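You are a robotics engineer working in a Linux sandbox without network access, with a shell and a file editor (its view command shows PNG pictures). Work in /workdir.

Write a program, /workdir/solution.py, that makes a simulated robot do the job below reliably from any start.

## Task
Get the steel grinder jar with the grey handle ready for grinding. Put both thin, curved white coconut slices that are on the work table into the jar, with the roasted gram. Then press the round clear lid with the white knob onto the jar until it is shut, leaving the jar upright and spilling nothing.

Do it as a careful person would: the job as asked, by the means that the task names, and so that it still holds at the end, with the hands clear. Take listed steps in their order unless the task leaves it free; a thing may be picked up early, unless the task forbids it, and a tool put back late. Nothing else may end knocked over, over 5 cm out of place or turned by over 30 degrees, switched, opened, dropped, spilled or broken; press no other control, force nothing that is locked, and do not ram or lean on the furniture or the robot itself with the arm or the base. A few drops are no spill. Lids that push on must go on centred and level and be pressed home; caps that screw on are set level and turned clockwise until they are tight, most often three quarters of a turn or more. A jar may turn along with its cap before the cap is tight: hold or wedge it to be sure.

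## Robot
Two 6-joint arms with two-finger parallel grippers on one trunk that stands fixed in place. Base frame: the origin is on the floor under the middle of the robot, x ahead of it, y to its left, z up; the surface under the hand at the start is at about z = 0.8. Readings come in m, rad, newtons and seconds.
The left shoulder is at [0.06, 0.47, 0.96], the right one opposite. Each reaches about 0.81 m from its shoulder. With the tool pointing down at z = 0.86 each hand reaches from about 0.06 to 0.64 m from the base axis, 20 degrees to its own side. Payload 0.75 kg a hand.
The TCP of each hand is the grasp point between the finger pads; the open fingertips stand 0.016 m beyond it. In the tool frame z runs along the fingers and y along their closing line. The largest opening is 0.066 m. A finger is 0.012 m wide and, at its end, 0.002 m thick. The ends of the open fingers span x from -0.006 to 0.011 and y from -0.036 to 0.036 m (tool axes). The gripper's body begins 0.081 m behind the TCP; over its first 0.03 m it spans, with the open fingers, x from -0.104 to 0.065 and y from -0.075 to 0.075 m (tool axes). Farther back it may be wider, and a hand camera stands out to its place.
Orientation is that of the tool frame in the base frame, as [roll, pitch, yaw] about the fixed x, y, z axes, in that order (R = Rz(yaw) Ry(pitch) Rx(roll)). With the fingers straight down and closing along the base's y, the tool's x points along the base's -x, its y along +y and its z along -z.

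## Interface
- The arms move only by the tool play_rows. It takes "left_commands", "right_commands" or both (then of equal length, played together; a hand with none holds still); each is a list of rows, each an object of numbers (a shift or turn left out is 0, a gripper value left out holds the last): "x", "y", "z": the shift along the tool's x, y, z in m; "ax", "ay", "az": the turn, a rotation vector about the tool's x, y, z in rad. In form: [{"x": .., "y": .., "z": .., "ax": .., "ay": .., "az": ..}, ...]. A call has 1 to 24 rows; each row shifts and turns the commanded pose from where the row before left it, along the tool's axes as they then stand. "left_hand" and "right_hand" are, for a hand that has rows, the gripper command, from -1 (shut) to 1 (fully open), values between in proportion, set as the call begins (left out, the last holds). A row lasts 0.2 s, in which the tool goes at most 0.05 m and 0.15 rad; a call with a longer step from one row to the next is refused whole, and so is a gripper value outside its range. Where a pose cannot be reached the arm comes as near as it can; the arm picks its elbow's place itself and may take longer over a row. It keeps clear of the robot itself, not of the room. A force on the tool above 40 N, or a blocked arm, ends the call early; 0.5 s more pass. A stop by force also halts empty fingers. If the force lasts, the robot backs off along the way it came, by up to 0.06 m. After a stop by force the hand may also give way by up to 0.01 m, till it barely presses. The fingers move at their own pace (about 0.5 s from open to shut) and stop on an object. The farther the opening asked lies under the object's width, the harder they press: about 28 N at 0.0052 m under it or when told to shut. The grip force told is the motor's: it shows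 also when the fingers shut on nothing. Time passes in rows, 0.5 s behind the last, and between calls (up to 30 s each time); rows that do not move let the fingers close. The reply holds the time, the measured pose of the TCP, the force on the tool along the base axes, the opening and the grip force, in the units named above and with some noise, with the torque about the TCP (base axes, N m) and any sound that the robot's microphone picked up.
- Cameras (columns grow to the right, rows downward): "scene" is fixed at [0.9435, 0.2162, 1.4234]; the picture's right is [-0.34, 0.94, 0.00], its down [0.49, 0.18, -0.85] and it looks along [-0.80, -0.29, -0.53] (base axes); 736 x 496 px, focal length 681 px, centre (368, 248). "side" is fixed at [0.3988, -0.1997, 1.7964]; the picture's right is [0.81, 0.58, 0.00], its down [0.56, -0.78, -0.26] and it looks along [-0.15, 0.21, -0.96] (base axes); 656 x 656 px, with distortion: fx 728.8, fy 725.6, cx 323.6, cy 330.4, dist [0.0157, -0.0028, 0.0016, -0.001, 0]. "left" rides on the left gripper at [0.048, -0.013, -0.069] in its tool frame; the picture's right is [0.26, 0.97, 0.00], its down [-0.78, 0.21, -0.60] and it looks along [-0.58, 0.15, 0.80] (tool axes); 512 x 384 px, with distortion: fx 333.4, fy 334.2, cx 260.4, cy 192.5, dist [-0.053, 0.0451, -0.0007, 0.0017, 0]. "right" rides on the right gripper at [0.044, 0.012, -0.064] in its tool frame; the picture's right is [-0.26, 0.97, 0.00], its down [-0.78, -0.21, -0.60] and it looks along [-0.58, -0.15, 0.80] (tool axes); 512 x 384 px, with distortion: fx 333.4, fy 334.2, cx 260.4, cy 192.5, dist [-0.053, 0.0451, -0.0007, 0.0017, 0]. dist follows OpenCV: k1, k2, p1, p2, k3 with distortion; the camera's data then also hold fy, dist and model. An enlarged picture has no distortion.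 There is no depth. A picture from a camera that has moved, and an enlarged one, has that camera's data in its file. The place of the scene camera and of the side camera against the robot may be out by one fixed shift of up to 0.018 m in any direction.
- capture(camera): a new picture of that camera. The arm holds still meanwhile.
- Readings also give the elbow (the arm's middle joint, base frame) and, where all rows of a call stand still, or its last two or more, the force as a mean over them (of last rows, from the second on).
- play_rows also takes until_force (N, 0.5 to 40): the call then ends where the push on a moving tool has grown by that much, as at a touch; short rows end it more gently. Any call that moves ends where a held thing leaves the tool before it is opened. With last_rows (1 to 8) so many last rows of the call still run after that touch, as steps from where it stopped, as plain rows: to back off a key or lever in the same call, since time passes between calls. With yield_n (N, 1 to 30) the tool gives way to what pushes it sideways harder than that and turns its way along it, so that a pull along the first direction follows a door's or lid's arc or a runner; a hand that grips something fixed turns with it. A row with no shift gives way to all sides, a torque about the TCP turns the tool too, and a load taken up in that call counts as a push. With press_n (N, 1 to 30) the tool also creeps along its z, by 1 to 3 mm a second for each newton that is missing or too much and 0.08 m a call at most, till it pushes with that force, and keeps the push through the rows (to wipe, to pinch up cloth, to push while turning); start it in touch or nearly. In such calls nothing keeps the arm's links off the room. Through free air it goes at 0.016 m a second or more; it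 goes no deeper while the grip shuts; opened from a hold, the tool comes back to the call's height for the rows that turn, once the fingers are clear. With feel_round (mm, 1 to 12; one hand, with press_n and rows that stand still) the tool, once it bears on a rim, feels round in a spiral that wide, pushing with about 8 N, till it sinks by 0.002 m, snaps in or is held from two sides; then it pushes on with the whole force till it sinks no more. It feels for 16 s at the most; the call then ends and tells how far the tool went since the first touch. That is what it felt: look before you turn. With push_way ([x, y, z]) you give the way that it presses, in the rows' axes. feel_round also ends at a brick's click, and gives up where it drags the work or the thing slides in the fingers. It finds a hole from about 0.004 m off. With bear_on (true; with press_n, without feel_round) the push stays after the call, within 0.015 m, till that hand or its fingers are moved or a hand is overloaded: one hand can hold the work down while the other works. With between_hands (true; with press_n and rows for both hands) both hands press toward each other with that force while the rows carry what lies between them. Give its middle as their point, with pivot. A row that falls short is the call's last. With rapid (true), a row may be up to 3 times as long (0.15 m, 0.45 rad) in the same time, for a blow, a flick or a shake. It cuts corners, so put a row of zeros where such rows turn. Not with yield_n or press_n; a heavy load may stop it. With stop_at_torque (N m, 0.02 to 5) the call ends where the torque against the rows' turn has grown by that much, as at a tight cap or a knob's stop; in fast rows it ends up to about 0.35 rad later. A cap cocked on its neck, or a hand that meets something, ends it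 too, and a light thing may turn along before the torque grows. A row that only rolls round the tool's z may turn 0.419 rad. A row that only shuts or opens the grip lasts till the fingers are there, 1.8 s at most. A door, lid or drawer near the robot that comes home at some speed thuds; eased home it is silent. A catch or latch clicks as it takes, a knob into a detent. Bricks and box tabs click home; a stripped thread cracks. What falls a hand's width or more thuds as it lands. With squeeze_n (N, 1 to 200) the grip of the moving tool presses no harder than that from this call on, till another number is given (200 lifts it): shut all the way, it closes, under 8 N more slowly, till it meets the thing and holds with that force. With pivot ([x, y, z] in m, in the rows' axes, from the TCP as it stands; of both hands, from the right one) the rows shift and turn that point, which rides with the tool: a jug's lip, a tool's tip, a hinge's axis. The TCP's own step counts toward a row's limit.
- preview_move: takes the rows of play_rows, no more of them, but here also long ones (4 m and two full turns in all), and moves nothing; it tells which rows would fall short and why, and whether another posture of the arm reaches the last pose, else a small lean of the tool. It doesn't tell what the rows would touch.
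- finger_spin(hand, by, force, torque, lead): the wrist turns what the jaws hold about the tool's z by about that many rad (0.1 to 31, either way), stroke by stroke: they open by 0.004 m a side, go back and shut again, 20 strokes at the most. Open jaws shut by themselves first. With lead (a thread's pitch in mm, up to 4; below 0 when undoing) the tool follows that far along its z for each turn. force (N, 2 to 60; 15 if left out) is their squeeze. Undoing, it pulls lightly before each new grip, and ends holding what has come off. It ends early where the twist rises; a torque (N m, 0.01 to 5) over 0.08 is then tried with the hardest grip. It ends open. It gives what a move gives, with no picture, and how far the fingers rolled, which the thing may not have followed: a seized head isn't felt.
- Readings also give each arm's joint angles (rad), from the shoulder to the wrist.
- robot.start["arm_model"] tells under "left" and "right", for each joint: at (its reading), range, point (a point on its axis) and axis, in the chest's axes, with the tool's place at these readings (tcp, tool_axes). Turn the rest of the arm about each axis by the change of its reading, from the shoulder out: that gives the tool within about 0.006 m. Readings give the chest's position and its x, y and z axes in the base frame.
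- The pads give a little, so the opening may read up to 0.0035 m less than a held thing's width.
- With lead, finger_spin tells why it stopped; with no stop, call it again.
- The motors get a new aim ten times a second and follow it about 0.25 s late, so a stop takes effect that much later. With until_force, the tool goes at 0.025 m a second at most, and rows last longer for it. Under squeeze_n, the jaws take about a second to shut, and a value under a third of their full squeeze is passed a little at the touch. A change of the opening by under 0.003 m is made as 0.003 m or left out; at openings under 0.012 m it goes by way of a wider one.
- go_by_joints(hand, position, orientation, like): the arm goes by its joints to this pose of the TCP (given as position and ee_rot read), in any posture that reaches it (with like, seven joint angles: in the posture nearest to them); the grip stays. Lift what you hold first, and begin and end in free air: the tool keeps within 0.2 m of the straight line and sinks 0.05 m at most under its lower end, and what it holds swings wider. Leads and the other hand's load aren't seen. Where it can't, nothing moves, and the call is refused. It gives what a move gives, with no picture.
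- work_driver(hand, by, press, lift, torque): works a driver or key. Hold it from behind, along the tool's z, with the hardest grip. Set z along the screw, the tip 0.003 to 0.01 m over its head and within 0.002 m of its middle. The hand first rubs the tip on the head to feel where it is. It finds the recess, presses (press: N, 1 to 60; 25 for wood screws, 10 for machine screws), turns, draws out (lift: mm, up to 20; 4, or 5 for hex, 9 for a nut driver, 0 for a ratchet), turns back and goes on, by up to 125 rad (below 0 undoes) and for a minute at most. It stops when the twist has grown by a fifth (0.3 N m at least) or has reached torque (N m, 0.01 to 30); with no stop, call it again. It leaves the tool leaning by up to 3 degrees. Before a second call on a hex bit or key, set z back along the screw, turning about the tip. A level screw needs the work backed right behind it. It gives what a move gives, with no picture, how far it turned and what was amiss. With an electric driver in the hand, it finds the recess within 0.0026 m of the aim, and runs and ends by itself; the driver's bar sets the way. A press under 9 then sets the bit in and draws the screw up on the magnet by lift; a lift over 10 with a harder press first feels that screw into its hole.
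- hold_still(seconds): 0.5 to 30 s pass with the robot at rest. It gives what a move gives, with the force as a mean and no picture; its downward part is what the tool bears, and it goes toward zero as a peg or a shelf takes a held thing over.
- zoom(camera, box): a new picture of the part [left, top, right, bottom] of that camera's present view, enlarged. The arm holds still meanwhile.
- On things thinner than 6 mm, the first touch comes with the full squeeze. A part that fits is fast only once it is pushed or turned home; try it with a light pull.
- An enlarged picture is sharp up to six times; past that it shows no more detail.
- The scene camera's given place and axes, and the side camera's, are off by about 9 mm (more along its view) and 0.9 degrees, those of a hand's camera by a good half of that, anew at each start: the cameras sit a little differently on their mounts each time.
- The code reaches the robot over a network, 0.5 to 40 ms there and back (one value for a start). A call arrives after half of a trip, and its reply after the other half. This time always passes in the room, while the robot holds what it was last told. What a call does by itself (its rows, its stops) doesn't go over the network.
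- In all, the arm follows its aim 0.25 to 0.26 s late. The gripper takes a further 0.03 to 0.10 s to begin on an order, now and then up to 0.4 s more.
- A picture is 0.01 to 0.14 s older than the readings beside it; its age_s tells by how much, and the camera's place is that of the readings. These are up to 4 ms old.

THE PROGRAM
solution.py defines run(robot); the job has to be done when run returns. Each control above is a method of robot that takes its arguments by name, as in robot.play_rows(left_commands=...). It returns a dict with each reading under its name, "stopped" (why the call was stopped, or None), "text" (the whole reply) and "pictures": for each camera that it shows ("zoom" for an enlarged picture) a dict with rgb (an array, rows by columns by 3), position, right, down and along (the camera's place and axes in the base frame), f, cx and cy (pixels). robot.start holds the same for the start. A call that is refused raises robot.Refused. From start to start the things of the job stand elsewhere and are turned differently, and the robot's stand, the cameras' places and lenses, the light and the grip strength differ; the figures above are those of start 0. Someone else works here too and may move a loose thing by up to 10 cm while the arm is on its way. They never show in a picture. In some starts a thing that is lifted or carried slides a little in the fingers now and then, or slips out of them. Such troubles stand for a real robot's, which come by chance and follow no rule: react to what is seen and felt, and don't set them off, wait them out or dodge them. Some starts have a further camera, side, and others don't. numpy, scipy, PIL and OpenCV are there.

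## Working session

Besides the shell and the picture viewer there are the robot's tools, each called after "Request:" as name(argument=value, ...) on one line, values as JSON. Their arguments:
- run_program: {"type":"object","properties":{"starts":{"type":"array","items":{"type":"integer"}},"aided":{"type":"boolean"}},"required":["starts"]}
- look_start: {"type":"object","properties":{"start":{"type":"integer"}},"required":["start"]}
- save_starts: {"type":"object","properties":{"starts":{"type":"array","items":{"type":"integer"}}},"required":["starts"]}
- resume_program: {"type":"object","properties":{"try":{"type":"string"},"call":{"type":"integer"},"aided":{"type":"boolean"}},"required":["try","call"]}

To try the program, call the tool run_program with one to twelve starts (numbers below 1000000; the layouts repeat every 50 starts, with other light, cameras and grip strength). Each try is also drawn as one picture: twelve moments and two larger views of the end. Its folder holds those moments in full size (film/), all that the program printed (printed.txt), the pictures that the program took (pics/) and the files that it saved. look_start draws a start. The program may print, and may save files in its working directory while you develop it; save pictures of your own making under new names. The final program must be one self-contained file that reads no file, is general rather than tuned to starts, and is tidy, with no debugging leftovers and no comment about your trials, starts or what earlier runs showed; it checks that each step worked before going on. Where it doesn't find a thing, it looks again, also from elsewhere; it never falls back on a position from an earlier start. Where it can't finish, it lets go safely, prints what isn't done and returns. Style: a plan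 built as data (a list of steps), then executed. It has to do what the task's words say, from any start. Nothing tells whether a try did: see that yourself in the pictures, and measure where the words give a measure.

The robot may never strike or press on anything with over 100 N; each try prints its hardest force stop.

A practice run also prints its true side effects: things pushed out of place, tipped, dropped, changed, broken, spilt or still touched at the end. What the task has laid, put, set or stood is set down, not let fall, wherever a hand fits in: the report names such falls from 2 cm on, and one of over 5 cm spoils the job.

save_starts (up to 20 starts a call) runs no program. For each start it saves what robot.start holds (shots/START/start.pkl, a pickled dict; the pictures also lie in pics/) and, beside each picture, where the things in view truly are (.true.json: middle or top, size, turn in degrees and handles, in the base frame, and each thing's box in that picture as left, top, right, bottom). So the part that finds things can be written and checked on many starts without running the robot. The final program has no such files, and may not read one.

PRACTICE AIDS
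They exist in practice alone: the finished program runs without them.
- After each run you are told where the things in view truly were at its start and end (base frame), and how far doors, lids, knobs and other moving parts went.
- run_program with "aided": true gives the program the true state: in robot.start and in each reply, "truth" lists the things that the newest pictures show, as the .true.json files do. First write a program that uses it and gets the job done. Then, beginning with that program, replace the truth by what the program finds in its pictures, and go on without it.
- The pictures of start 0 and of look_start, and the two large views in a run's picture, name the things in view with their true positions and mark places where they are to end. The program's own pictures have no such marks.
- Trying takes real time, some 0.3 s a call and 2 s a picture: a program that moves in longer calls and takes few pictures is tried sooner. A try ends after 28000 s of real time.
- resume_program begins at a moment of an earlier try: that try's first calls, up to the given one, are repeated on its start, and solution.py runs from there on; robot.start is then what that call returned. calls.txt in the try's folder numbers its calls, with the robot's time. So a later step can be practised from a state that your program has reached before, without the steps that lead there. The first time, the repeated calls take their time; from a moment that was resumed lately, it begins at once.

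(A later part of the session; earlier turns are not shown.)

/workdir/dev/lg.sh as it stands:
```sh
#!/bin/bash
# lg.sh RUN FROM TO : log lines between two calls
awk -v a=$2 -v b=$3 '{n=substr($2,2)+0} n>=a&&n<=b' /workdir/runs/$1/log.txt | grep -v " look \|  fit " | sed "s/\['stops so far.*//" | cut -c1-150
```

Request:
run_program(starts=[0,3,5,6,8,9,11,12,13,18], aided=true)

```text
start 0: the program ran to its end; ended at 1300 s after 576 calls; force stops 0; side effects: coconut broken; coconut was dropped, not set down; coconut slice was let fall 12 cm into its place; picture: runs/034_start0/film.png
truly, at the start (base frame, m): coconut slice middle [0.488, -0.195, 0.803], turned -31.0 degrees; grinder jar middle [0.295, 0.026, 0.856], turned 11.0 degrees; coconut slice middle [0.281, -0.123, 0.803], turned 107.0 degrees; lid latch middle [0.223, 0.012, 0.904], slid to 0.0 (shut 0.0, open 0.009); jar spindle middle [0.317, 0.03, 0.831], turned to -0.0 degrees (shut 0.0, open 360.0); grinder jar lid middle [0.39, 0.2, 0.823], turned -90.0 degrees
truly, at the end (base frame, m): coconut slice middle [0.407, -0.367, 0.803], turned -66.0 degrees; grinder jar middle [0.295, 0.026, 0.856], turned 11.0 degrees; coconut slice middle [0.29, -0.131, 0.802], turned 69.0 degrees; dough ball middle [0.555, -0.41, 0.816]; small steel plate middle [0.575, -0.45, 0.809], turned -90.0 degrees; tablespoon middle [0.621, -0.145, 0.809], turned -101.0 degrees; steel bowl middle [0.565, 0.55, 0.828], turned -90.0 degrees; grinder jar lid middle [0.39, 0.2, 0.823], turned -90.0 degrees; lid latch middle [0.223, 0.012, 0.904], slid to 0.0 (shut 0.0, open 0.009); jar spindle middle [0.317, 0.03, 0.831], turned to -0.0 degrees (shut 0.0, open 360.0)
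truly, parts that move: lid latch slides from 0 (shut) to 9 (open) mm: 0 at the start, 0 to 0 on the way, 0 at the end; jar spindle turns from 0 (shut) to 360 (open) degrees: -0 at the start, -0 to -0 on the way, -0 at the end

start 3: the program ran to its end; ended at 1161 s after 552 calls; force stops 0; side effects: none; picture: runs/034_start3/film.png
truly, at the start (base frame, m): coconut slice middle [0.434, -0.074, 0.803], turned -121.0 degrees; grinder jar middle [0.346, 0.043, 0.856], turned -177.0 degrees; coconut slice middle [0.372, -0.153, 0.803], turned 51.0 degrees; lid latch middle [0.419, 0.046, 0.904], slid to 0.0 (shut 0.0, open 0.009); jar spindle middle [0.323, 0.042, 0.831], turned to -0.0 degrees (shut 0.0, open 360.0); grinder jar lid middle [0.44, 0.2, 0.823], turned -90.0 degrees
truly, at the end (base frame, m): coconut slice middle [0.428, -0.057, 0.803], turned -111.0 degrees; grinder jar middle [0.346, 0.043, 0.856], turned -177.0 degrees; coconut slice middle [0.374, -0.149, 0.803], turned 32.0 degrees; lid latch middle [0.419, 0.046, 0.904], slid to 0.0 (shut 0.0, open 0.009); jar spindle middle [0.323, 0.042, 0.831], turned to -0.0 degrees (shut 0.0, open 360.0); tablespoon middle [0.671, -0.145, 0.809], turned -101.0 degrees; grinder jar lid middle [0.44, 0.2, 0.823], turned -90.0 degrees; steel bowl middle [0.615, 0.55, 0.828], turned -90.0 degrees
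truly, parts that move: lid latch slides from 0 (shut) to 9 (open) mm: 0 at the start, 0 to 0 on the way, 0 at the end; jar spindle turns from 0 (shut) to 360 (open) degrees: -0 at the start, -0 to -0 on the way, -0 at the end; kitchen scale tare button slides from 0 (shut) to 2 (open) mm: -0 at the start, -0 to -0 on the way, -0 at the end

start 5: the simulator could not run this start; take another

start 6: the program ran to its end; ended at 1274 s after 570 calls; force stops 0; side effects: coconut was dropped, not set down; coconut slice was let fall 13 cm into its place; picture: runs/034_start6/film.png
truly, at the start (base frame, m): coconut slice middle [0.444, -0.089, 0.803], turned -71.0 degrees; grinder jar middle [0.383, 0.05, 0.856], turned 180.0 degrees; coconut slice middle [0.284, -0.122, 0.803], turned -26.0 degrees; lid latch middle [0.456, 0.049, 0.904], slid to 0.0 (shut 0.0, open 0.009); jar spindle middle [0.36, 0.05, 0.831], turned to -0.0 degrees (shut 0.0, open 360.0); grinder jar lid middle [0.44, 0.2, 0.823], turned -90.0 degrees
truly, at the end (base frame, m): coconut slice middle [0.393, -0.23, 0.803], turned -42.0 degrees; grinder jar middle [0.383, 0.05, 0.856], turned 180.0 degrees; coconut slice middle [0.298, -0.106, 0.802], turned -19.0 degrees; small steel plate middle [0.625, -0.45, 0.809], turned -90.0 degrees; tablespoon middle [0.671, -0.145, 0.809], turned -101.0 degrees; lid latch middle [0.456, 0.049, 0.904], slid to 0.0 (shut 0.0, open 0.009); jar spindle middle [0.36, 0.05, 0.831], turned to -0.0 degrees (shut 0.0, open 360.0); grinder jar lid middle [0.44, 0.2, 0.823], turned -90.0 degrees; steel bowl middle [0.615, 0.55, 0.828], turned -90.0 degrees
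truly, parts that move: lid latch slides from 0 (shut) to 9 (open) mm: 0 at the start, 0 to 0 on the way, 0 at the end; jar spindle turns from 0 (shut) to 360 (open) degrees: -0 at the start, -0 to -0 on the way, -0 at the end

start 8: the program ran to its end; ended at 1255 s after 525 calls; force stops 0; side effects: none; picture: runs/034_start8/film.png
truly, at the start (base frame, m): coconut slice middle [0.425, -0.105, 0.803], turned -178.0 degrees; grinder jar middle [0.35, -0.005, 0.856], turned -175.0 degrees; coconut slice middle [0.513, -0.165, 0.803], turned 75.0 degrees; lid latch middle [0.423, 0.0, 0.904], slid to 0.0 (shut 0.0, open 0.009); jar spindle middle [0.327, -0.007, 0.831], turned to -0.0 degrees (shut 0.0, open 360.0); grinder jar lid middle [0.44, 0.15, 0.823], turned -90.0 degrees
truly, at the end (base frame, m): coconut slice middle [0.424, -0.104, 0.803], turned -176.0 degrees; grinder jar middle [0.35, -0.005, 0.856], turned -175.0 degrees; coconut slice middle [0.37, -0.232, 0.803], turned 49.0 degrees; lid latch middle [0.423, 0.0, 0.904], slid to 0.0 (shut 0.0, open 0.009); jar spindle middle [0.327, -0.007, 0.831], turned to -0.0 degrees (shut 0.0, open 360.0); tablespoon middle [0.671, -0.195, 0.809], turned -101.0 degrees; dough ball middle [0.605, -0.46, 0.816]; grinder jar lid middle [0.44, 0.15, 0.823], turned -90.0 degrees; small steel plate middle [0.625, -0.5, 0.809], turned -90.0 degrees; dough ball middle [0.599, -0.537, 0.816]; measuring cup middle [0.75, -0.37, 0.817], turned -98.0 degrees; steel bowl middle [0.615, 0.5, 0.828], turned -90.0 degrees; dough ball middle [0.664, -0.501, 0.817]
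truly, parts that move: lid latch slides from 0 (shut) to 9 (open) mm: 0 at the start, 0 to 0 on the way, 0 at the end; jar spindle turns from 0 (shut) to 360 (open) degrees: -0 at the start, -0 to -0 on the way, -0 at the end; pulse button slides from 0 (shut) to 4 (open) mm: -0 at the start, -0 to -0 on the way, -0 at the end; speed dial turns from 0 (shut) to 135 (open) degrees: 0 at the start, 0 to 0 on the way, 0 at the end
cycle 2 found 1 [('0.052', [0.424, -0.104, 0.803], 15), ('0.043', [0.412, -0.132, 0.803], 8)]
cycle 3 found 1 [('0.052', [0.424, -0.104, 0.803], 15), ('0.043', [0.371, -0.228, 0.803], 8)]
cycle 4 found 1 [('0.052', [0.424, -0.104, 0.803], 15), ('0.043', [0.371, -0.23, 0.803], 8)]
cycle 5 found 1 [('0.052', [0.424, -0.104, 0.803], 15), ('0.043', [0.371, -0.23, 0.803], 8)]
cycle 6 found 1 [('0.052', [0.424, -0.104, 0.803], 15), ('0.043', [0.371, -0.232, 0.803], 8)]
cycle 7 found 1 [('0.052', [0.424, -0.104, 0.803], 15), ('0.043', [0.37, -0.232, 0.803], 8)]

start 9: the program ran to its end; ended at 1169 s after 528 calls; force stops 0; side effects: coconut was dropped, not set down; coconut slice was let fall 11 cm into its place; picture: runs/034_start9/film.png
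truly, at the start (base frame, m): coconut slice middle [0.488, -0.102, 0.803], turned 47.0 degrees; grinder jar middle [0.401, 0.091, 0.856], turned 177.0 degrees; coconut slice middle [0.378, -0.19, 0.803], turned 178.0 degrees; lid latch middle [0.474, 0.086, 0.904], slid to 0.0 (shut 0.0, open 0.009); jar spindle middle [0.378, 0.092, 0.831], turned to -0.0 degrees (shut 0.0, open 360.0); grinder jar lid middle [0.44, 0.25, 0.823], turned -90.0 degrees
truly, at the end (base frame, m): coconut slice middle [0.49, -0.107, 0.803], turned 46.0 degrees; grinder jar middle [0.401, 0.091, 0.856], turned 177.0 degrees; coconut slice middle [0.328, -0.272, 0.803], turned 49.0 degrees; dough ball middle [0.605, -0.36, 0.816]; small steel plate middle [0.625, -0.4, 0.809], turned -90.0 degrees; lid latch middle [0.474, 0.086, 0.904], slid to 0.0 (shut 0.0, open 0.009); jar spindle middle [0.378, 0.092, 0.831], turned to -0.0 degrees (shut 0.0, open 360.0); dough ball middle [0.664, -0.401, 0.817]; grinder jar lid middle [0.44, 0.25, 0.823], turned -90.0 degrees; tablespoon middle [0.671, -0.095, 0.809], turned -101.0 degrees
truly, parts that move: lid latch slides from 0 (shut) to 9 (open) mm: 0 at the start, 0 to 0 on the way, 0 at the end; jar spindle turns from 0 (shut) to 360 (open) degrees: -0 at the start, -0 to -0 on the way, -0 at the end
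cycle 2 found 1 [('0.052', [0.49, -0.107, 0.803], 15), ('0.043', [0.325, -0.272, 0.803], 8)]
cycle 3 found 1 [('0.052', [0.49, -0.107, 0.803], 15), ('0.043', [0.326, -0.272, 0.803], 8)]
cycle 4 found 1 [('0.052', [0.49, -0.107, 0.803], 15), ('0.043', [0.325, -0.274, 0.803], 7)]
cycle 5 found 1 [('0.052', [0.49, -0.107, 0.803], 15), ('0.043', [0.326, -0.274, 0.803], 7)]
cycle 6 found 1 [('0.052', [0.49, -0.107, 0.803], 15), ('0.043', [0.327, -0.274, 0.803], 7)]

start 11: the program ran to its end; ended at 1304 s after 579 calls; force stops 1, the hardest at 40 N; side effects: coconut broken; picture: runs/034_start11/film.png
truly, at the start (base frame, m): coconut slice middle [0.378, -0.192, 0.803], turned 108.0 degrees; grinder jar middle [0.305, 0.043, 0.856], turned -177.0 degrees; coconut slice middle [0.351, -0.085, 0.803], turned 98.0 degrees; lid latch middle [0.378, 0.046, 0.904], slid to 0.0 (shut 0.0, open 0.009); jar spindle middle [0.282, 0.042, 0.831], turned to -0.0 degrees (shut 0.0, open 360.0); grinder jar lid middle [0.39, 0.2, 0.823], turned -90.0 degrees
truly, at the end (base frame, m): coconut slice middle [0.388, -0.195, 0.803], turned 82.0 degrees; grinder jar middle [0.305, 0.043, 0.856], turned -177.0 degrees; coconut slice middle [0.352, -0.083, 0.802], turned 96.0 degrees; lid latch middle [0.378, 0.046, 0.904], slid to 0.0 (shut 0.0, open 0.009); jar spindle middle [0.282, 0.042, 0.831], turned to -0.0 degrees (shut 0.0, open 360.0); tablespoon middle [0.621, -0.145, 0.809], turned -101.0 degrees; grinder jar lid middle [0.39, 0.2, 0.823], turned -90.0 degrees; steel bowl middle [0.565, 0.55, 0.828], turned -90.0 degrees
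truly, parts that move: lid latch slides from 0 (shut) to 9 (open) mm: 0 at the start, 0 to 0 on the way, 0 at the end; jar spindle turns from 0 (shut) to 360 (open) degrees: -0 at the start, -0 to -0 on the way, -0 at the end

start 12: the simulator could not run this start; take another

start 13: the program ran to its end; ended at 1183 s after 544 calls; force stops 1, the hardest at 40 N; side effects: coconut broken; picture: runs/034_start13/film.png
truly, at the start (base frame, m): coconut slice middle [0.399, -0.2, 0.803], turned -19.0 degrees; grinder jar middle [0.345, 0.03, 0.856], turned 176.0 degrees; coconut slice middle [0.458, -0.082, 0.803], turned 77.0 degrees; lid latch middle [0.418, 0.025, 0.904], slid to 0.0 (shut 0.0, open 0.009); jar spindle middle [0.322, 0.032, 0.831], turned to -0.0 degrees (shut 0.0, open 360.0); grinder jar lid middle [0.39, 0.2, 0.823], turned -90.0 degrees; tablespoon middle [0.621, -0.145, 0.809], turned -101.0 degrees; dough ball middle [0.555, -0.41, 0.816]
truly, at the end (base frame, m): coconut slice middle [0.396, -0.207, 0.803], turned 9.0 degrees; grinder jar middle [0.345, 0.03, 0.856], turned 176.0 degrees; coconut slice middle [0.436, -0.064, 0.802], turned 88.0 degrees; lid latch middle [0.418, 0.025, 0.904], slid to 0.0 (shut 0.0, open 0.009); tablespoon middle [0.621, -0.145, 0.809], turned -101.0 degrees; jar spindle middle [0.322, 0.032, 0.831], turned to -0.0 degrees (shut 0.0, open 360.0); dough ball middle [0.555, -0.41, 0.816]; small steel plate middle [0.575, -0.45, 0.809], turned -90.0 degrees; measuring cup middle [0.7, -0.32, 0.817], turned -98.0 degrees; steel bowl middle [0.565, 0.55, 0.828], turned -90.0 degrees; kitchen scale tare button middle [0.517, 0.706, 0.819], slid to -0.0 (shut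 0.0, open 0.002); grinder jar lid middle [0.39, 0.2, 0.823], turned -90.0 degrees
truly, parts that move: lid latch slides from 0 (shut) to 9 (open) mm: 0 at the start, 0 to 0 on the way, 0 at the end; jar spindle turns from 0 (shut) to 360 (open) degrees: -0 at the start, -0 to -0 on the way, -0 at the end; kitchen scale tare button slides from 0 (shut) to 2 (open) mm: -0 at the start, -0 to -0 on the way, -0 at the end

start 18: the program ran to its end; ended at 1260 s after 580 calls; force stops 1, the hardest at 40 N; side effects: coconut broken; picture: runs/034_start18/film.png
truly, at the start (base frame, m): coconut slice middle [0.344, -0.224, 0.803], turned -73.0 degrees; grinder jar middle [0.349, 0.05, 0.856], turned 178.0 degrees; coconut slice middle [0.345, -0.146, 0.803], turned 42.0 degrees; lid latch middle [0.422, 0.046, 0.904], slid to 0.0 (shut 0.0, open 0.009); jar spindle middle [0.326, 0.051, 0.831], turned to -0.0 degrees (shut 0.0, open 360.0); grinder jar lid middle [0.39, 0.2, 0.823], turned -90.0 degrees
truly, at the end (base frame, m): coconut slice middle [0.343, -0.221, 0.803], turned -90.0 degrees; grinder jar middle [0.349, 0.05, 0.856], turned 178.0 degrees; coconut slice middle [0.35, -0.134, 0.802], turned 11.0 degrees; lid latch middle [0.422, 0.046, 0.904], slid to 0.0 (shut 0.0, open 0.009); jar spindle middle [0.326, 0.051, 0.831], turned to -0.0 degrees (shut 0.0, open 360.0); dough ball middle [0.555, -0.41, 0.816]; tablespoon middle [0.621, -0.145, 0.809], turned -101.0 degrees; small steel plate middle [0.575, -0.45, 0.809], turned -90.0 degrees; dough ball middle [0.549, -0.486, 0.816]; dough ball middle [0.614, -0.451, 0.817]; measuring cup middle [0.7, -0.32, 0.817], turned -98.0 degrees; steel bowl middle [0.565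, 0.55, 0.828], turned -90.0 degrees; grinder jar lid middle [0.39, 0.2, 0.823], turned -90.0 degrees; kitchen scale tare button middle [0.517, 0.705, 0.819], slid to -0.0 (shut 0.0, open 0.002)
truly, parts that move: lid latch slides from 0 (shut) to 9 (open) mm: 0 at the start, 0 to 0 on the way, 0 at the end; jar spindle turns from 0 (shut) to 360 (open) degrees: -0 at the start, -0 to -0 on the way, -0 at the end; pulse button slides from 0 (shut) to 4 (open) mm: -0 at the start, -0 to -0 on the way, -0 at the end; speed dial turns from 0 (shut) to 135 (open) degrees: 0 at the start, 0 to 0 on the way, 0 at the end; kitchen scale tare button slides from 0 (shut) to 2 (open) mm: -0 at the start, -0 to -0 on the way, -0 at the end
```

```bash
cd /workdir && cat > /tmp/r2.py <<'E'
import json,glob,sys,collections
A=[]
for f in sorted(glob.glob('runs/%s_start*/res.jsonl'%sys.argv[1])):
    s=f.split('/')[1].split('start')[1]; out=[]
    for l in open(f):
        R=json.loads(l); R['s']=s; A.append(R)
        ev='ok'
        if R['stage']!='ok': ev=R['stage']+'@%.2f'%R['dist']
        elif R['end'][0]<0.0045: ev='ROLL'
        elif abs(R['end'][2]-R['lifted'][2])>7: ev='tilt%d>%d'%(R['lifted'][2],R['end'][2])
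        R['ev']=ev
        out.append('%s%s%s:%s'%('t' if R['kind']=='4' else 'g',R['aim'],'f' if R['follow'] else '',ev if ev!='ok' else '.'))
    print(s,' '.join(out))
for key in (lambda R:(R['aim'],R['follow']),lambda R:R['kind']):
    C=collections.defaultdict(collections.Counter)
    for R in A: C[key(R)][R['ev'].split('@')[0][:4]]+=1
    for k in sorted(C): print(k,dict(C[k]))
print('follow jumps',[(round(R['ws'][-2][2]),round(R['ws'][-1][2])) for R in A if R['follow'] and R['ws'] and R['ws'][-1][0]==0])
print('max position-mode force',sorted(round(max(w[2] for w in R['ws'] if w[0]>0)) for R in A if R['ws'])[-12:])
print('steps',collections.Counter(sum(w[0]>0 for w in R['ws']) for R in A))
for R in A:
    if R['stage'] in('shut','lift'): print(R['s'],R['n'],R['kind'],R['aim'],R['follow'],'left %.1f e %.1f'%(R.get('left',0)*1e3,R.get('eased',0)*1e3),[(round(c*1e3,1),round(w*1e3,1),g) for c,w,g in R['ws']],R.get('err'))
E
python3 /tmp/r2.py 034
```

```text
0 t9:shut@0.00 g9:shut@0.00 g13:shut@0.00 t13:shut@0.00 t13f:shut@0.00 g13f:shut@0.00 t13f:. t13f:shut@0.00 g5:. g13f:shut@0.00 g5f:carry@0.30 t5f:shut@0.00 t9f:shut@0.00
11 g5f:. g13:shut@0.00 t13f:shut@0.00 t13:shut@0.00 g13f:shut@0.00 g13:shut@0.00 t5:shut@0.00 t5f:shut@0.00 g9:shut@0.00 t13f:. t13:shut@0.00 g13:shut@0.00 g5:.
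12 g5:shut@0.00 t13:shut@0.00 t9f:shut@0.00 g5:shut@0.00 t9f:shut@0.00 g5:shut@0.00 g13f:shut@0.00 t5:shut@0.00 t5f:shut@0.00 g5:. g5f:carry@0.15 t9f:shut@0.00
13 g9:lift@0.01 t9f:shut@0.00 g5:. g13:shut@0.00 t9f:shut@0.00 t9:shut@0.00 g5f:. g5:shut@0.00 t13f:ROLL g9:shut@0.00 t5:tilt178>163 t13f:shut@0.00 g5f:shut@0.00
18 g13:. g5:lift@0.01 t9f:shut@0.00 t5f:. t9f:shut@0.00 g9:shut@0.00 t9f:shut@0.00 g5f:shut@0.00 g5f:shut@0.00 t9f:shut@0.00 g5f:shut@0.00 t13:shut@0.00 t5f:. t9f:shut@0.00
3 g5:. g5f:shut@0.00 t5f:. t13f:shut@0.00 t9f:shut@0.00 g13f:shut@0.00 t9f:shut@0.00 g9:shut@0.00 t13:lift@0.01 g13f:. g13f:shut@0.00 t5f:. t13f:shut@0.00 g9:shut@0.00
5 g13f:shut@0.00 t5:. t5f:. t9f:shut@0.00 t5f:shut@0.00 g13f:shut@0.00 t13f:shut@0.00 t9:shut@0.00 t13f:shut@0.00
6 t13:shut@0.00 g5:. g13:shut@0.00 g5f:shut@0.00 t9:shut@0.00 g5:shut@0.00 t9:shut@0.00 g9:shut@0.00 t13f:shut@0.00 t13f:shut@0.00 g5f:shut@0.00 t5:. t5:shut@0.00 g5:carry@0.35
8 g9f:shut@0.00 t13f:down@0.63 t5:rise@0.12 t9f:shut@0.00 t9:shut@0.00 t9f:shut@0.00 t9:shut@0.00
9 t9:carry@0.18 g13f:shut@0.00 t9:shut@0.00 t9f:shut@0.00 t5f:. t9:shut@0.00 t9f:shut@0.00 t5:. t5:. t9:lift@0.01
(5, 0) {'ok': 10, 'shut': 8, 'tilt': 1, 'lift': 1, 'carr': 1, 'rise': 1}
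(5, 1) {'carr': 2, 'shut': 11, 'ok': 8}
(9, 0) {'shut': 16, 'lift': 2, 'carr': 1}
(9, 1) {'shut': 19}
(13, 0) {'shut': 12, 'ok': 1, 'lift': 1}
(13, 1) {'shut': 19, 'ok': 3, 'ROLL': 1, 'down': 1}
4 {'shut': 50, 'ok': 12, 'ROLL': 1, 'tilt': 1, 'lift': 2, 'down': 1, 'rise': 1, 'carr': 1}
5 {'shut': 35, 'ok': 10, 'carr': 3, 'lift': 2}
follow jumps [(14, 5), (4, 4), (4, 4), (12, 12), (3, 3), (3, 3), (14, 14), (7, 22), (4, 4), (3, 3), (15, 14), (3, 3), (3, 4), (13, 13), (4, 4)]
max position-mode force [21, 21, 21, 21, 21, 22, 22, 22, 23, 25, 28, 30]
steps Counter({6: 38, 1: 22, 3: 17, 2: 14, 4: 12, 5: 8, 0: 8})
0 47 4 9 0 left 2.3 e -0.0 [(8.5, 8.5, 14.7), (9.6, 9.2, 2.3), (8.3, 8.9, 3.2), (7.2, 7.8, 15.4), (8.4, 8.9, 3.7), (7.4, 8.5, 4.8)] 
0 76 5 9 0 left 1.8 e 0.1 [(8.5, 9.6, 0.0), (7.0, 5.9, 17.9), (8.7, 7.8, 0.0), (7.2, 7.8, 0.1), (5.7, 5.9, 20.6), (7.9, 7.8, 0.1)] 
0 141 5 13 0 left 2.1 e -0.0 [(8.5, 9.2, 0.1), (7.0, 6.7, 1.5)] w 2 (right hand): the held thing left the tool; th
0 163 4 13 0 left 2.2 e -0.0 [(8.5, 10.7, 0.0), (7.0, 7.8, 15.0)] w 4 (right hand): the held thing left the tool; th
0 224 4 13 1 left 2.0 e 0.1 [(8.5, 8.1, 2.2), (7.0, 8.1, 3.9), (5.5, 7.0, 16.2), (6.1, 7.8, 5.0), (4.6, 6.7, 18.9), (5.7, 5.9, 20.9)] 
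0 253 5 13 1 left 1.7 e -0.0 [(8.5, 8.1, 0.1), (7.0, 7.8, 0.0)] w 2 (right hand): the held thing left the tool; th
0 344 4 13 1 left 2.0 e 0.1 [(8.5, 8.9, 0.1), (7.0, 7.8, 0.1)] w 3 (right hand): the held thing left the tool; th
0 395 5 13 1 left 1.5 e 0.4 [(8.5, 8.9, 0.0), (7.0, 7.4, 0.1), (5.5, 6.3, 4.4), (4.1, 5.9, 6.9)] 
0 483 4 5 1 left 2.2 e 0.1 [(8.5, 9.2, 0.0), (7.6, 8.1, 0.0)] w 4 (right hand): the held thing left the tool; th
0 544 4 9 1 left 1.8 e 0.0 [(8.5, 8.1, 2.5), (7.3, 8.1, 4.7), (6.5, 7.0, 18.7), (8.3, 8.5, 1.4), (6.9, 7.0, 15.9), (8.2, 8.1, 1.6)] 
11 69 5 13 0 left 1.3 e 0.0 [(8.5, 8.4, 0.4), (7.0, 6.0, 22.2), (8.7, 8.1, 0.1)] at 40 N (the readings are from after the stop); th
11 95 4 13 1 left 1.2 e 0.0 [(8.5, 9.0, 3.1), (7.0, 7.5, 17.3), (7.8, 8.4, 5.1), (6.4, 6.6, 20.6), (7.8, 7.8, 2.5), (6.3, 7.5, 6.3)] 
11 165 4 13 0 left 1.2 e -0.0 [(8.5, 9.0, 1.0)] w 4 (right hand): the held thing left the tool; th
11 185 5 13 1 left 1.0 e 0.0 [(8.5, 7.8, 0.3), (7.0, 8.4, 2.4)] w 3 (right hand): the held thing left the tool; th
11 247 5 13 0 left 1.0 e 0.0 [(8.5, 9.6, 0.1), (7.0, 7.2, 0.1), (5.5, 5.4, 29.7), (8.6, 8.7, 0.0), (7.1, 7.5, 0.0), (5.7, 6.3, 3.5)] 
11 277 4 5 0 left 2.0 e -0.0 [(8.5, 8.7, 1.8), (7.9, 8.1, 2.7), (7.5, 6.9, 18.5), (10.0, 9.9, 0.1), (9.1, 9.9, 0.1), (8.2, 8.4, 1.4)] 
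11 345 4 5 1 left 1.1 e 0.0 [(8.5, 8.4, 2.4)] w 3 (right hand): the held thing left the tool; th
11 365 5 9 0 left 1.0 e -0.0 [(8.5, 9.0, 0.1), (7.0, 6.6, 1.3), (5.6, 6.9, 4.4)] w 4 (right hand): the held thing left the tool; th
11 457 4 13 0 left 0.9 e 0.9 [(8.5, 9.0, 0.2), (7.0, 7.5, 4.4), (5.5, 6.9, 6.3)] w 5 (right hand): the held thing left the tool; th
11 482 5 13 0 left 1.3 e -0.0 [(8.5, 9.0, 0.8), (7.0, 7.2, 3.6)] w 4 (right hand): the held thing left the tool; th
12 43 5 5 0 left 0.9 e 0.2 [(8.5, 8.4, 2.0), (7.9, 8.3, 2.8), (7.5, 10.8, 2.0), (7.0, 6.7, 21.9), (10.1, 9.5, 0.1), (9.2, 8.9, 0.7)] 
12 72 4 13 0 left 0.6 e 0.1 [(8.5, 9.5, 5.8), (7.2, 8.5, 16.7)] w 5 (right hand): the held thing left the tool; th
12 128 4 9 1 left 1.3 e 0.1 [(8.5, 8.7, 3.9)] w 2 (right hand): the held thing left the tool; th
12 148 5 5 0 left 0.8 e 0.1 [(8.5, 9.2, 0.1), (7.6, 7.6, 0.6), (6.8, 7.0, 0.8), (6.0, 6.5, 0.9)] w 3 (right hand): the held thing left the tool; th
12 211 4 9 1 left 1.3 e 0.1 [(8.5, 12.4, 0.0)] w 5 (right hand): the held thing left the tool; th
12 232 5 5 0 left 1.1 e 0.2 [(8.5, 8.3, 0.0), (7.6, 8.4, 0.1), (6.7, 7.0, 0.7), (5.9, 5.8, 0.0), (4.9, 4.3, 0.1), (4.0, 5.7, 13.0)] 
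12 299 5 13 1 left 0.8 e 0.4 [(8.5, 9.0, 0.0), (7.0, 7.0, 3.1)] w 3 (right hand): the held thing left the tool; th
12 321 4 5 0 left 0.9 e 0.2 [(8.5, 8.9, 0.9)] w 2 (right hand): the held thing left the tool; th
12 378 4 5 1 left 1.4 e 0.3 [(8.5, 8.9, 1.2)] w 2 (right hand): the held thing left the tool; th
12 491 4 9 1 left 0.8 e 0.2 [(8.5, 12.3, 0.3), (7.0, 7.3, 18.6), (8.8, 9.0, 1.2)] w 4 (right hand): the held thing left the tool; th
13 43 5 9 0 left 2.0 e 0.3 [(8.5, 8.4, 0.0), (7.0, 7.8, 1.6), (5.6, 7.0, 3.7), (4.7, 6.7, 6.8), (4.3, 6.4, 7.7)] w 5 (right hand): the held thing left the tool; th
13 69 4 9 1 left 1.0 e 0.4 [(8.5, 9.0, 12.0), (9.1, 9.0, 0.6), (7.6, 7.0, 14.1), (8.5, 8.7, 2.4), (7.3, 8.4, 3.5), (6.3, 7.5, 14.0)] 
13 164 5 13 0 left 1.8 e 0.8 [(8.5, 8.4, 0.1), (7.0, 7.0, 0.1), (5.5, 6.4, 0.6), (4.1, 4.6, 0.2)] 
13 190 4 9 1 left 1.4 e 0.1 [(8.5, 9.3, 1.6), (7.1, 8.7, 5.2), (6.4, 7.5, 14.8), (7.5, 8.4, 2.2), (6.2, 7.0, 15.9)] w 5 (right hand): the held thing left the tool; th
13 258 4 9 0 left 1.3 e 0.3 [(8.5, 8.7, 1.3), (7.1, 7.2, 15.3), (8.2, 8.4, 1.6)] w 5 (right hand): the held thing left the tool; th
13 306 5 5 0 left 1.5 e 0.6 [(8.5, 9.3, 0.1), (7.6, 8.4, 0.0), (6.7, 7.0, 0.0), (5.7, 5.8, 0.1), (4.8, 5.8, 0.1), (3.9, 3.2, 0.1)] 
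13 407 5 9 0 left 1.4 e 0.2 [(8.5, 8.4, 0.4), (7.0, 7.2, 1.3), (5.6, 6.4, 4.5)] at 40 N (the readings are from after the stop); th
13 492 4 13 1 left 1.2 e 0.7 [(8.5, 8.7, 1.4), (7.0, 8.1, 2.7), (5.5, 6.7, 15.8), (6.1, 7.5, 5.6), (4.7, 4.6, 0.0), (3.2, 2.9, 0.0)] 
13 520 5 5 1 left 1.2 e 0.3 [(8.5, 9.3, 0.0), (7.6, 7.8, 2.5), (7.1, 7.8, 2.0), (6.6, 7.5, 2.8), (6.1, 6.4, 17.6), (8.5, 8.7, 0.1)] 
18 72 5 5 0 left 1.9 e -0.5 [(8.5, 9.2, 0.0), (7.6, 8.3, 0.1), (6.7, 6.8, 2.1), (6.1, 6.7, 3.8)] w 4 (right hand): the held thing left the tool; th
18 98 4 9 1 left 1.4 e 0.3 [] w 2 (right hand): the held thing left the tool; th
18 175 4 9 1 left 1.8 e 0.1 [(8.5, 8.3, 1.8), (7.2, 8.5, 5.9)] w 1 (right hand): the held thing left the tool; th
18 198 5 9 0 left 1.3 e -0.1 [(8.5, 7.6, 0.7), (7.0, 7.4, 0.3), (5.5, 6.7, 4.5), (4.7, 6.1, 5.6)] at 40 N (the readings are from after the stop); th
18 263 4 9 1 left 1.5 e -0.2 [(8.5, 8.8, 2.4), (7.3, 7.6, 18.2), (9.0, 9.4, 0.4), (7.5, 8.5, 5.3)] w 3 (right hand): the held thing left the tool; th
18 289 5 5 1 left 1.5 e -0.1 [(8.5, 7.7, 0.3), (7.6, 7.4, 1.1), (6.9, 7.2, 1.2), (6.2, 5.2, 24.8), (9.9, 10.3, 0.1), (9.0, 8.3, 0.0)] 
18 357 5 5 1 left 1.5 e -0.0 [(8.5, 8.3, 0.9), (7.7, 8.5, 0.4), (6.9, 5.2, 21.5), (9.9, 10.3, 0.0), (9.0, 8.3, 0.0), (8.1, 8.6, 0.1)] 
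18 386 4 9 1 left 1.4 e 0.1 [(8.5, 8.8, 3.2)] w 5 (right hand): the held thing left the tool; th
18 444 5 5 1 left 1.2 e -0.1 [(8.5, 8.3, 0.1), (7.6, 8.5, 0.0), (6.7, 7.0, 0.7)] w 1 (right hand): the held thing left the tool; th
18 468 4 13 0 left 0.9 e -0.0 [(8.5, 8.8, 3.2), (7.0, 7.6, 19.1), (8.1, 8.6, 5.4), (6.7, 7.4, 20.0), (8.0, 8.5, 4.3), (6.6, 7.4, 21.0)] 
18 557 4 9 1 left 1.2 e -0.1 [(8.5, 8.8, 2.5)] w 4 (right hand): the held thing left the tool; th
3 74 5 5 1 left 1.5 e 1.6 [(8.5, 7.8, 0.0), (7.6, 7.6, 0.1), (6.7, 7.4, 0.0), (5.7, 4.8, 0.0), (4.8, 5.6, 0.0), (3.9, 3.4, 0.1)] 
3 124 4 13 1 left 1.4 e 0.0 [(8.5, 9.6, 2.9)] w 4 (right hand): the held thing left the tool; th
3 179 4 9 1 left 1.3 e -0.0 [(8.5, 10.0, 4.7), (7.7, 8.8, 12.1), (8.3, 9.6, 4.4), (7.4, 8.6, 14.7), (8.5, 9.6, 5.0), (7.7, 9.6, 5.9)] 
3 209 5 13 1 left 1.0 e -0.1 [(8.5, 8.4, 0.0), (7.0, 7.0, 0.4), (5.5, 5.2, 20.2), (6.9, 7.0, 1.2), (5.4, 5.4, 19.4), (6.6, 7.0, 0.7)] 
3 277 4 9 1 left 1.5 e 0.1 [(8.5, 9.6, 4.1), (7.6, 8.8, 13.8), (8.5, 9.6, 5.1), (7.8, 8.8, 13.4), (8.6, 9.6, 4.7), (7.8, 9.6, 6.5)] 
3 307 5 9 0 left 1.4 e -0.1 [(8.5, 9.2, 0.5), (7.0, 7.0, 1.4), (5.6, 5.8, 19.8), (7.6, 7.2, 0.0)] w 2 (right hand): the held thing left the tool; th
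3 371 4 13 0 left 1.3 e 0.6 [(8.5, 9.6, 4.3), (7.0, 8.4, 11.5)] w 5 (right hand): the held thing left the tool; th
3 417 5 13 1 left 1.4 e -0.1 [(8.5, 8.6, 0.4), (7.0, 7.2, 0.0), (5.5, 4.4, 0.1), (4.1, 4.4, 0.1)] 
3 506 4 13 1 left 1.4 e 0.0 [(8.5, 9.4, 4.7)] w 5 (right hand): the held thing left the tool; th
3 527 5 9 0 left 0.8 e 0.0 [(8.5, 9.4, 0.1), (7.0, 7.8, 2.7), (5.9, 7.2, 4.5), (5.0, 6.6, 19.7), (7.0, 7.8, 2.2), (5.7, 7.4, 4.6)] 
5 45 5 13 1 left 0.0 e 0.0 [] at 40 N (the readings are from after the stop); th
5 100 4 9 1 left 1.7 e 0.0 [] w 2 (right hand): the held thing left the tool; th
5 159 4 5 1 left 1.2 e 0.0 [] w 2 (right hand): the held thing left the tool; th
5 178 5 13 1 left 1.1 e 2.5 [(8.5, 7.6, 0.1), (7.0, 7.2, 0.0), (5.5, 6.3, 0.1), (4.1, 4.0, 0.2)] 
5 239 4 13 1 left 1.1 e 0.2 [(8.5, 9.2, 4.4), (7.0, 8.8, 7.8), (6.1, 7.6, 21.4), (7.6, 8.5, 4.4), (6.1, 7.0, 16.5), (6.8, 7.7, 5.5)] 
5 305 4 9 0 left 1.4 e 0.1 [(8.5, 9.4, 0.1), (7.0, 8.1, 3.8), (6.1, 6.8, 20.9), (8.3, 8.1, 2.5), (7.1, 7.6, 4.5), (6.2, 6.1, 0.1)] 
5 373 4 13 1 left 1.3 e 0.1 [(8.5, 8.8, 3.7), (7.0, 8.1, 16.8), (7.7, 7.9, 18.6), (8.8, 9.2, 3.7), (7.3, 8.6, 7.9), (6.3, 8.5, 10.0)] 
6 45 4 13 0 left 1.6 e 0.1 [] w 3 (right hand): the held thing left the tool; th
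6 84 5 13 0 left 1.6 e 0.3 [(8.5, 8.8, 0.6), (7.0, 7.5, 19.2), (8.2, 8.8, 0.1), (6.7, 7.5, 0.0), (5.2, 5.1, 0.1), (3.7, 4.1, 0.1)] 
6 152 5 5 1 left 1.4 e 0.1 [] w 3 (right hand): the held thing left the tool; th
6 170 4 9 0 left 1.4 e 0.2 [(8.5, 9.5, 4.7), (7.7, 7.8, 3.1), (6.6, 7.5, 5.4)] w 3 (right hand): the held thing left the tool; th
6 234 5 5 0 left 1.3 e 0.3 [(8.5, 9.2, 0.1), (7.6, 8.5, 0.1), (6.7, 5.8, 23.0), (10.0, 9.9, 0.6), (9.2, 9.9, 0.0), (8.3, 7.8, 0.9)] 
6 262 4 9 0 left 0.4 e -0.0 [] w 5 (right hand): the held thing left the tool; th
6 316 5 9 0 left 1.2 e 0.1 [(8.5, 8.8, 0.5)] w 5 (right hand): the held thing left the tool; th
6 336 4 13 1 left 1.0 e 0.1 [(8.5, 9.2, 4.3), (7.0, 7.5, 20.3), (8.4, 7.5, 16.8), (9.1, 9.2, 0.1), (7.6, 8.2, 5.3), (6.2, 7.5, 19.1)] 
6 405 4 13 1 left 1.6 e 0.1 [(8.5, 7.5, 16.0), (9.1, 9.2, 0.0), (7.6, 8.5, 5.8), (6.2, 7.5, 19.7), (7.5, 8.5, 5.2), (6.0, 7.5, 19.5)] 
6 435 5 5 1 left 1.6 e 0.2 [(8.5, 9.2, 0.1), (7.6, 6.1, 16.9), (9.8, 9.9, 0.6), (9.0, 9.2, 0.2), (8.1, 8.2, 1.1), (7.4, 7.1, 0.1)] 
6 525 4 5 0 left 1.9 e 0.1 [(8.5, 7.5, 16.7), (10.7, 10.5, 0.0), (9.7, 9.2, 0.7), (8.9, 9.2, 1.4)] w 2 (right hand): the held thing left the tool; th
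8 44 5 9 1 left 0.9 e -0.0 [(8.5, 8.8, 2.3), (7.3, 7.7, 15.6), (8.5, 9.8, 1.1), (7.0, 7.7, 16.9), (8.5, 8.8, 2.8), (7.3, 7.7, 15.2)] 
8 217 4 9 1 left 0.7 e -0.2 [(8.5, 9.1, 3.1), (7.4, 8.0, 16.1), (8.7, 8.8, 2.3), (7.5, 7.7, 15.4), (8.7, 8.8, 2.8), (7.5, 7.7, 15.0)] 
8 292 4 9 0 left 0.7 e 0.1 [(8.5, 11.5, 1.0), (7.0, 7.7, 18.9), (8.9, 9.1, 2.9)] w 3 (right hand): the held thing left the tool; th
8 365 4 9 1 left 0.8 e -0.0 [(8.5, 7.7, 14.0), (9.4, 9.5, 0.1), (7.9, 8.8, 4.3), (7.1, 7.7, 15.7), (8.3, 8.4, 3.3), (7.3, 7.3, 16.2)] 
8 443 4 9 0 left 1.2 e -0.1 [(8.5, 8.8, 2.5), (7.3, 8.0, 15.5), (8.5, 8.8, 3.7), (7.5, 7.7, 14.3), (8.5, 8.8, 2.8), (7.4, 7.7, 16.8)] 
9 67 5 13 1 left 1.5 e 0.1 [(8.5, 9.5, 0.1), (7.0, 7.6, 2.2), (5.5, 6.8, 6.4), (4.3, 6.5, 27.5), (7.0, 7.6, 2.3), (5.5, 6.8, 5.4)] 
9 144 4 9 0 left 1.2 e 0.0 [(8.5, 9.9, 4.3), (7.6, 9.5, 6.8), (7.2, 8.4, 19.4), (9.1, 9.9, 2.7), (8.0, 9.1, 5.8), (7.4, 8.4, 18.2)] 
9 226 4 9 1 left 1.6 e 0.1 [(8.5, 9.1, 4.0), (7.6, 8.4, 16.1), (8.9, 9.5, 3.0), (7.8, 9.1, 6.6), (7.3, 8.4, 17.4), (8.9, 9.1, 3.2)] 
9 323 4 9 0 left 1.6 e -0.0 [(8.5, 8.7, 0.1), (7.0, 8.0, 0.0), (5.5, 5.7, 0.0), (4.1, 3.4, 0.0)] 
9 398 4 9 1 left 1.6 e -0.0 [] w 3 (right hand): the held thing left the tool; th
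9 504 4 9 0 left 1.6 e 0.4 [(8.5, 9.1, 4.5), (7.7, 6.8, 17.1), (9.2, 8.4, 0.1), (7.7, 8.0, 3.0), (6.6, 7.6, 5.8), (6.0, 7.6, 7.3)] w 4 (right hand): the held thing left the tool; th
```

```bash
cd /workdir && f() { dev/lg.sh $1 $2 $3 | sed 's/stopped in row \(.\).*tool; the com.*/LEFT row \1/' | cut -c1-110; echo; }; f 034_start12 134 143 | tail -14; f 034_start3 130 140 | tail -12;  f 034_start9 404 412 | tail -9; f 034_start9 328 345 | tail -22; f 034_start13 168 186 | tail -20
```

```text
 316.2 #136 lowered [ 0.2 -0.1  1.3  0.6 -4.3  5.1]
 317.3 #137      r [ 334.3 -123.1  815.4] F [2.7 0.5 0.6] w 0.0217 g 0.0  
 319.0 #138      r [ 334.  -123.1  815.4] F [-3.  -3.6 -0.9] w 0.0087 g 3.9  
 319.0 #138       truth coconut slice0.043 [ 0.329 -0.12   0.804] 9 -93.0
 320.7 #139      r [ 334.1 -123.1  815.4] F [-2.8 -3.6 -0.7] w 0.0158 g 0.1  
 320.7 #139       truth coconut slice0.043 [ 0.329 -0.12   0.803] 8 -93.0
 322.4 #140      r [ 333.6 -123.3  815.4] F [-3.2 -3.5 -0.1] w 0.0085 g 3.9 LEFT row 2
 322.4 #140       truth coconut slice0.043 [ 0.329 -0.12   0.803] 6 -93.0
 324.1 #141      r [ 333.7 -123.3  815.4] F [1.7 1.3 1.5] w 0.0206 g 0.1  
 324.1 #141       truth coconut slice0.043 [ 0.329 -0.12   0.803] 8 -93.0
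 326.4 #142      r [ 331.9 -125.2  868.5] F [ 1.3  0.2 -8.8] w 0.0206 g 0.0  
 328.9 #143      r [ 333.4 -123.   990. ] F [ 1.5  1.4 -7.4] w 0.0206 g 0.0  
 328.9 #143 pick 0.0s open 0.022 right [ 450.2 -175.7  816. ] pitch 0 roll 0 twist 0.9 cost 0.1

 267.9 #132      r [ 375.6 -136.   816.7] F [ 9.2  9.5 -2.7] w 0.0156 g 0.0  
 267.9 #132       truth coconut slice0.043 [ 0.373 -0.152  0.803] 8 52.0
 269.5 #133      r [ 376.  -135.4  818.4] F [7.2 7.5 1.8] w 0.008 g 0.7 LEFT row 4
 269.5 #133       truth coconut slice0.043 [ 0.374 -0.152  0.803] 9 47.0
 271.2 #134      r [ 375.7 -135.6  818.5] F [-3.3 -3.  -0.9] w 0.02 g 0.0  
 271.2 #134       truth coconut slice0.043 [ 0.374 -0.152  0.803] 8 48.0
 273.5 #135      r [ 374.3 -137.2  870.9] F [ 0.7  0.1 -9.2] w 0.02 g 0.0  
 275.8 #136      r [ 375.5 -135.7  989.1] F [-0.5  0.1 -8.7] w 0.02 g 0.0  
 280.8 #137      r [ 258.2 -501.5 1080.8] F [ 5.4  0.7 -4.5] w 0.02 g 0.0  
 282.3 #138      l [ 245.6  504.7 1079.5] F [ 0.3 -0.1 -0.3] w 0.066 g 0.1  
 287.4 #139      l [ 200.6  267.3 1096.9] F [ -5.9   9.6 -10.5] w 0.066 g 0.1  

 914.6 #406 lowered [ 0.7  1.1  1.6  2.5 -3.6  3.2]
 915.7 #407      r [ 327.1 -262.5  815.6] F [1.7 2.1 6.1] w 0.0217 g 0.2  
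 917.0 #408      r [ 328.3 -262.7  816.1] F [-1.3 -1.2  0.3] w 0.0099 g 6.2 LEFT row 3
 917.0 #408       truth coconut slice0.043 [ 0.327 -0.274  0.803] 7 61.0
 918.7 #409      r [ 328.4 -262.7  816.1] F [-1.   0.1 -0.7] w 0.0217 g 0.2  
 921.0 #410      r [ 326.4 -264.7  870. ] F [-0.9  1.1 -9.2] w 0.0217 g 0.1  
 923.6 #411      r [ 329.  -262.7  991.7] F [ -0.6   1.  -10.1] w 0.0217 g 0.1  
 927.3 #412      r [ 255.  -501.  1077.4] F [ 1.4  1.3 -7.9] w 0.0217 g 0.0  

 741.7 #331      r [ 324.  -265.2  815.7] F [-13.6 -17.2  21.5] w 0.022 g 0.0  
 742.6 #332      r [ 324.2 -265.1  815.6] F [ -5.8 -13.2  33. ] w 0.022 g 0.1  
 742.6 #332 lowered [ 0.4 -1.1  1.6 -3.6 -2.2 10.7]
 743.8 #333      r [ 324.2 -265.1  815.6] F [-5.5 -2.8 -6.2] w 0.0224 g 0.1  
 746.2 #334      r [ 325.5 -264.9  817.1] F [-0.7  0.8 -0.5] w 0.0087 g 0.1  
 746.2 #334       truth coconut slice0.043 [ 0.326 -0.274  0.803] 11 61.0
 747.7 #335      r [ 326.  -264.2  817.6] F [ 1.4  2.1 -2.7] w 0.016 g 0.1  
 747.7 #335       truth coconut slice0.043 [ 0.326 -0.274  0.803] 7 61.0
 749.4 #336      r [ 327.3 -263.8  819.5] F [-1.  -0.2 -0.4] w 0.008 g 0.0  
 749.4 #336       truth coconut slice0.043 [ 0.325 -0.274  0.803] 8 61.0
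 751.2 #337      r [ 327.5 -263.6  819.5] F [ 3.5  3.  -1.3] w 0.016 g 0.1  
 751.2 #337       truth coconut slice0.043 [ 0.325 -0.274  0.803] 7 61.0
 752.7 #338      r [ 327.7 -263.4  819.6] F [ 2.   1.9 -1.1] w 0.0057 g 0.0  
 752.7 #338       truth coconut slice0.043 [ 0.326 -0.274  0.803] 7 60.0
 754.4 #339      r [ 327.8 -263.3  819.6] F [ 2.5  1.5 -0.2] w 0.0156 g 0.1  
 756.2 #340      r [ 327.5 -263.5  819.8] F [-2.9 -2.  -2.3] w 0.0034 g 0.0  
 758.9 #341      r [ 327.7 -263.3  819.8] F [-0.8 -0.1  0. ] w 0.0182 g 0.1  
 761.3 #342      r [ 326.5 -265.1  873.4] F [ -0.8   0.2 -10.9] w 0.0182 g 0.0  
 763.6 #343      r [ 328.5 -263.8  990.1] F [ 2.6  0.3 -9.5] w 0.0182 g 0.0  
 767.3 #344      r [ 258.8 -498.1 1078.1] F [ 1.6  1.6 -8.7] w 0.0182 g 0.1  
 768.9 #345      l [ 253.9  499.5 1081.9] F [-0.1 -0.6  0.1] w 0.0661 g 0.0  

 379.0 #173      r [ 397.8 -206.2  815.8] F [-19.7 -10.7  15.3] w 0.0229 g 1.7  
 379.0 #173 lowered [-0.5  0.8  1.8 -0.6  0.8 -0.9]
 380.2 #174      r [ 397.9 -205.6  816.5] F [-1.3  0.2 -3.9] w 0.0223 g 0.1  
 381.9 #175      r [ 398.5 -204.7  817.8] F [-2.9 -2.4 -4.4] w 0.0084 g 0.1  
 381.9 #175       truth coconut slice0.052 [ 0.399 -0.201  0.803] 15 -24.0
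 383.7 #176      r [ 399.  -204.6  818.2] F [-0.7 -0.7 -4.6] w 0.0154 g 0.0  
 385.4 #177      r [ 399.2 -204.2  818.7] F [-0.3  0.  -3.1] w 0.007 g 0.1  
 385.4 #177       truth coconut slice0.052 [ 0.398 -0.2    0.803] 15 -24.0
 387.0 #178      r [ 399.5 -204.2  818.9] F [ 1.9  1.5 -2. ] w 0.0162 g 0.1  
 388.7 #179      r [ 399.7 -204.2  819. ] F [ 7.3  5.1 -1.8] w 0.0064 g 0.6  
 388.7 #179       truth coconut slice0.052 [ 0.399 -0.2    0.803] 15 -24.0
 390.5 #180      r [ 399.3 -203.7  819.2] F [ 4.1  3.2 -2.4] w 0.0162 g 0.0  
 392.2 #181      r [ 399.7 -203.9  819.3] F [ 5.3  3.9 -2.1] w 0.0046 g 0.2  
 394.0 #182      r [ 399.9 -204.1  819.4] F [ 7.3  4.7 -1.4] w 0.0177 g 0.1  
 396.4 #183      r [ 399.1 -205.3  874.7] F [ -1.2  -0.4 -10.6] w 0.0177 g 0.1  
 398.7 #184      r [ 399.2 -204.4  990.9] F [-0.6  0.6 -8.9] w 0.0177 g 0.1  
 398.7 #184 pick 0.0s open 0.022 right [449.9 -81.4 816. ] pitch 0 roll 0 twist -2.8 cost 1.5
 400.3 #185      r [ 399.6 -204.1  991.8] F [ 0.7  0.1 -8.4] w 0.0217 g 0.1  
 405.6 #186      r [440.1 -92.  990.9] F [-22.1 -22.4 -11.3] w 0.0217 g 0.0  
```

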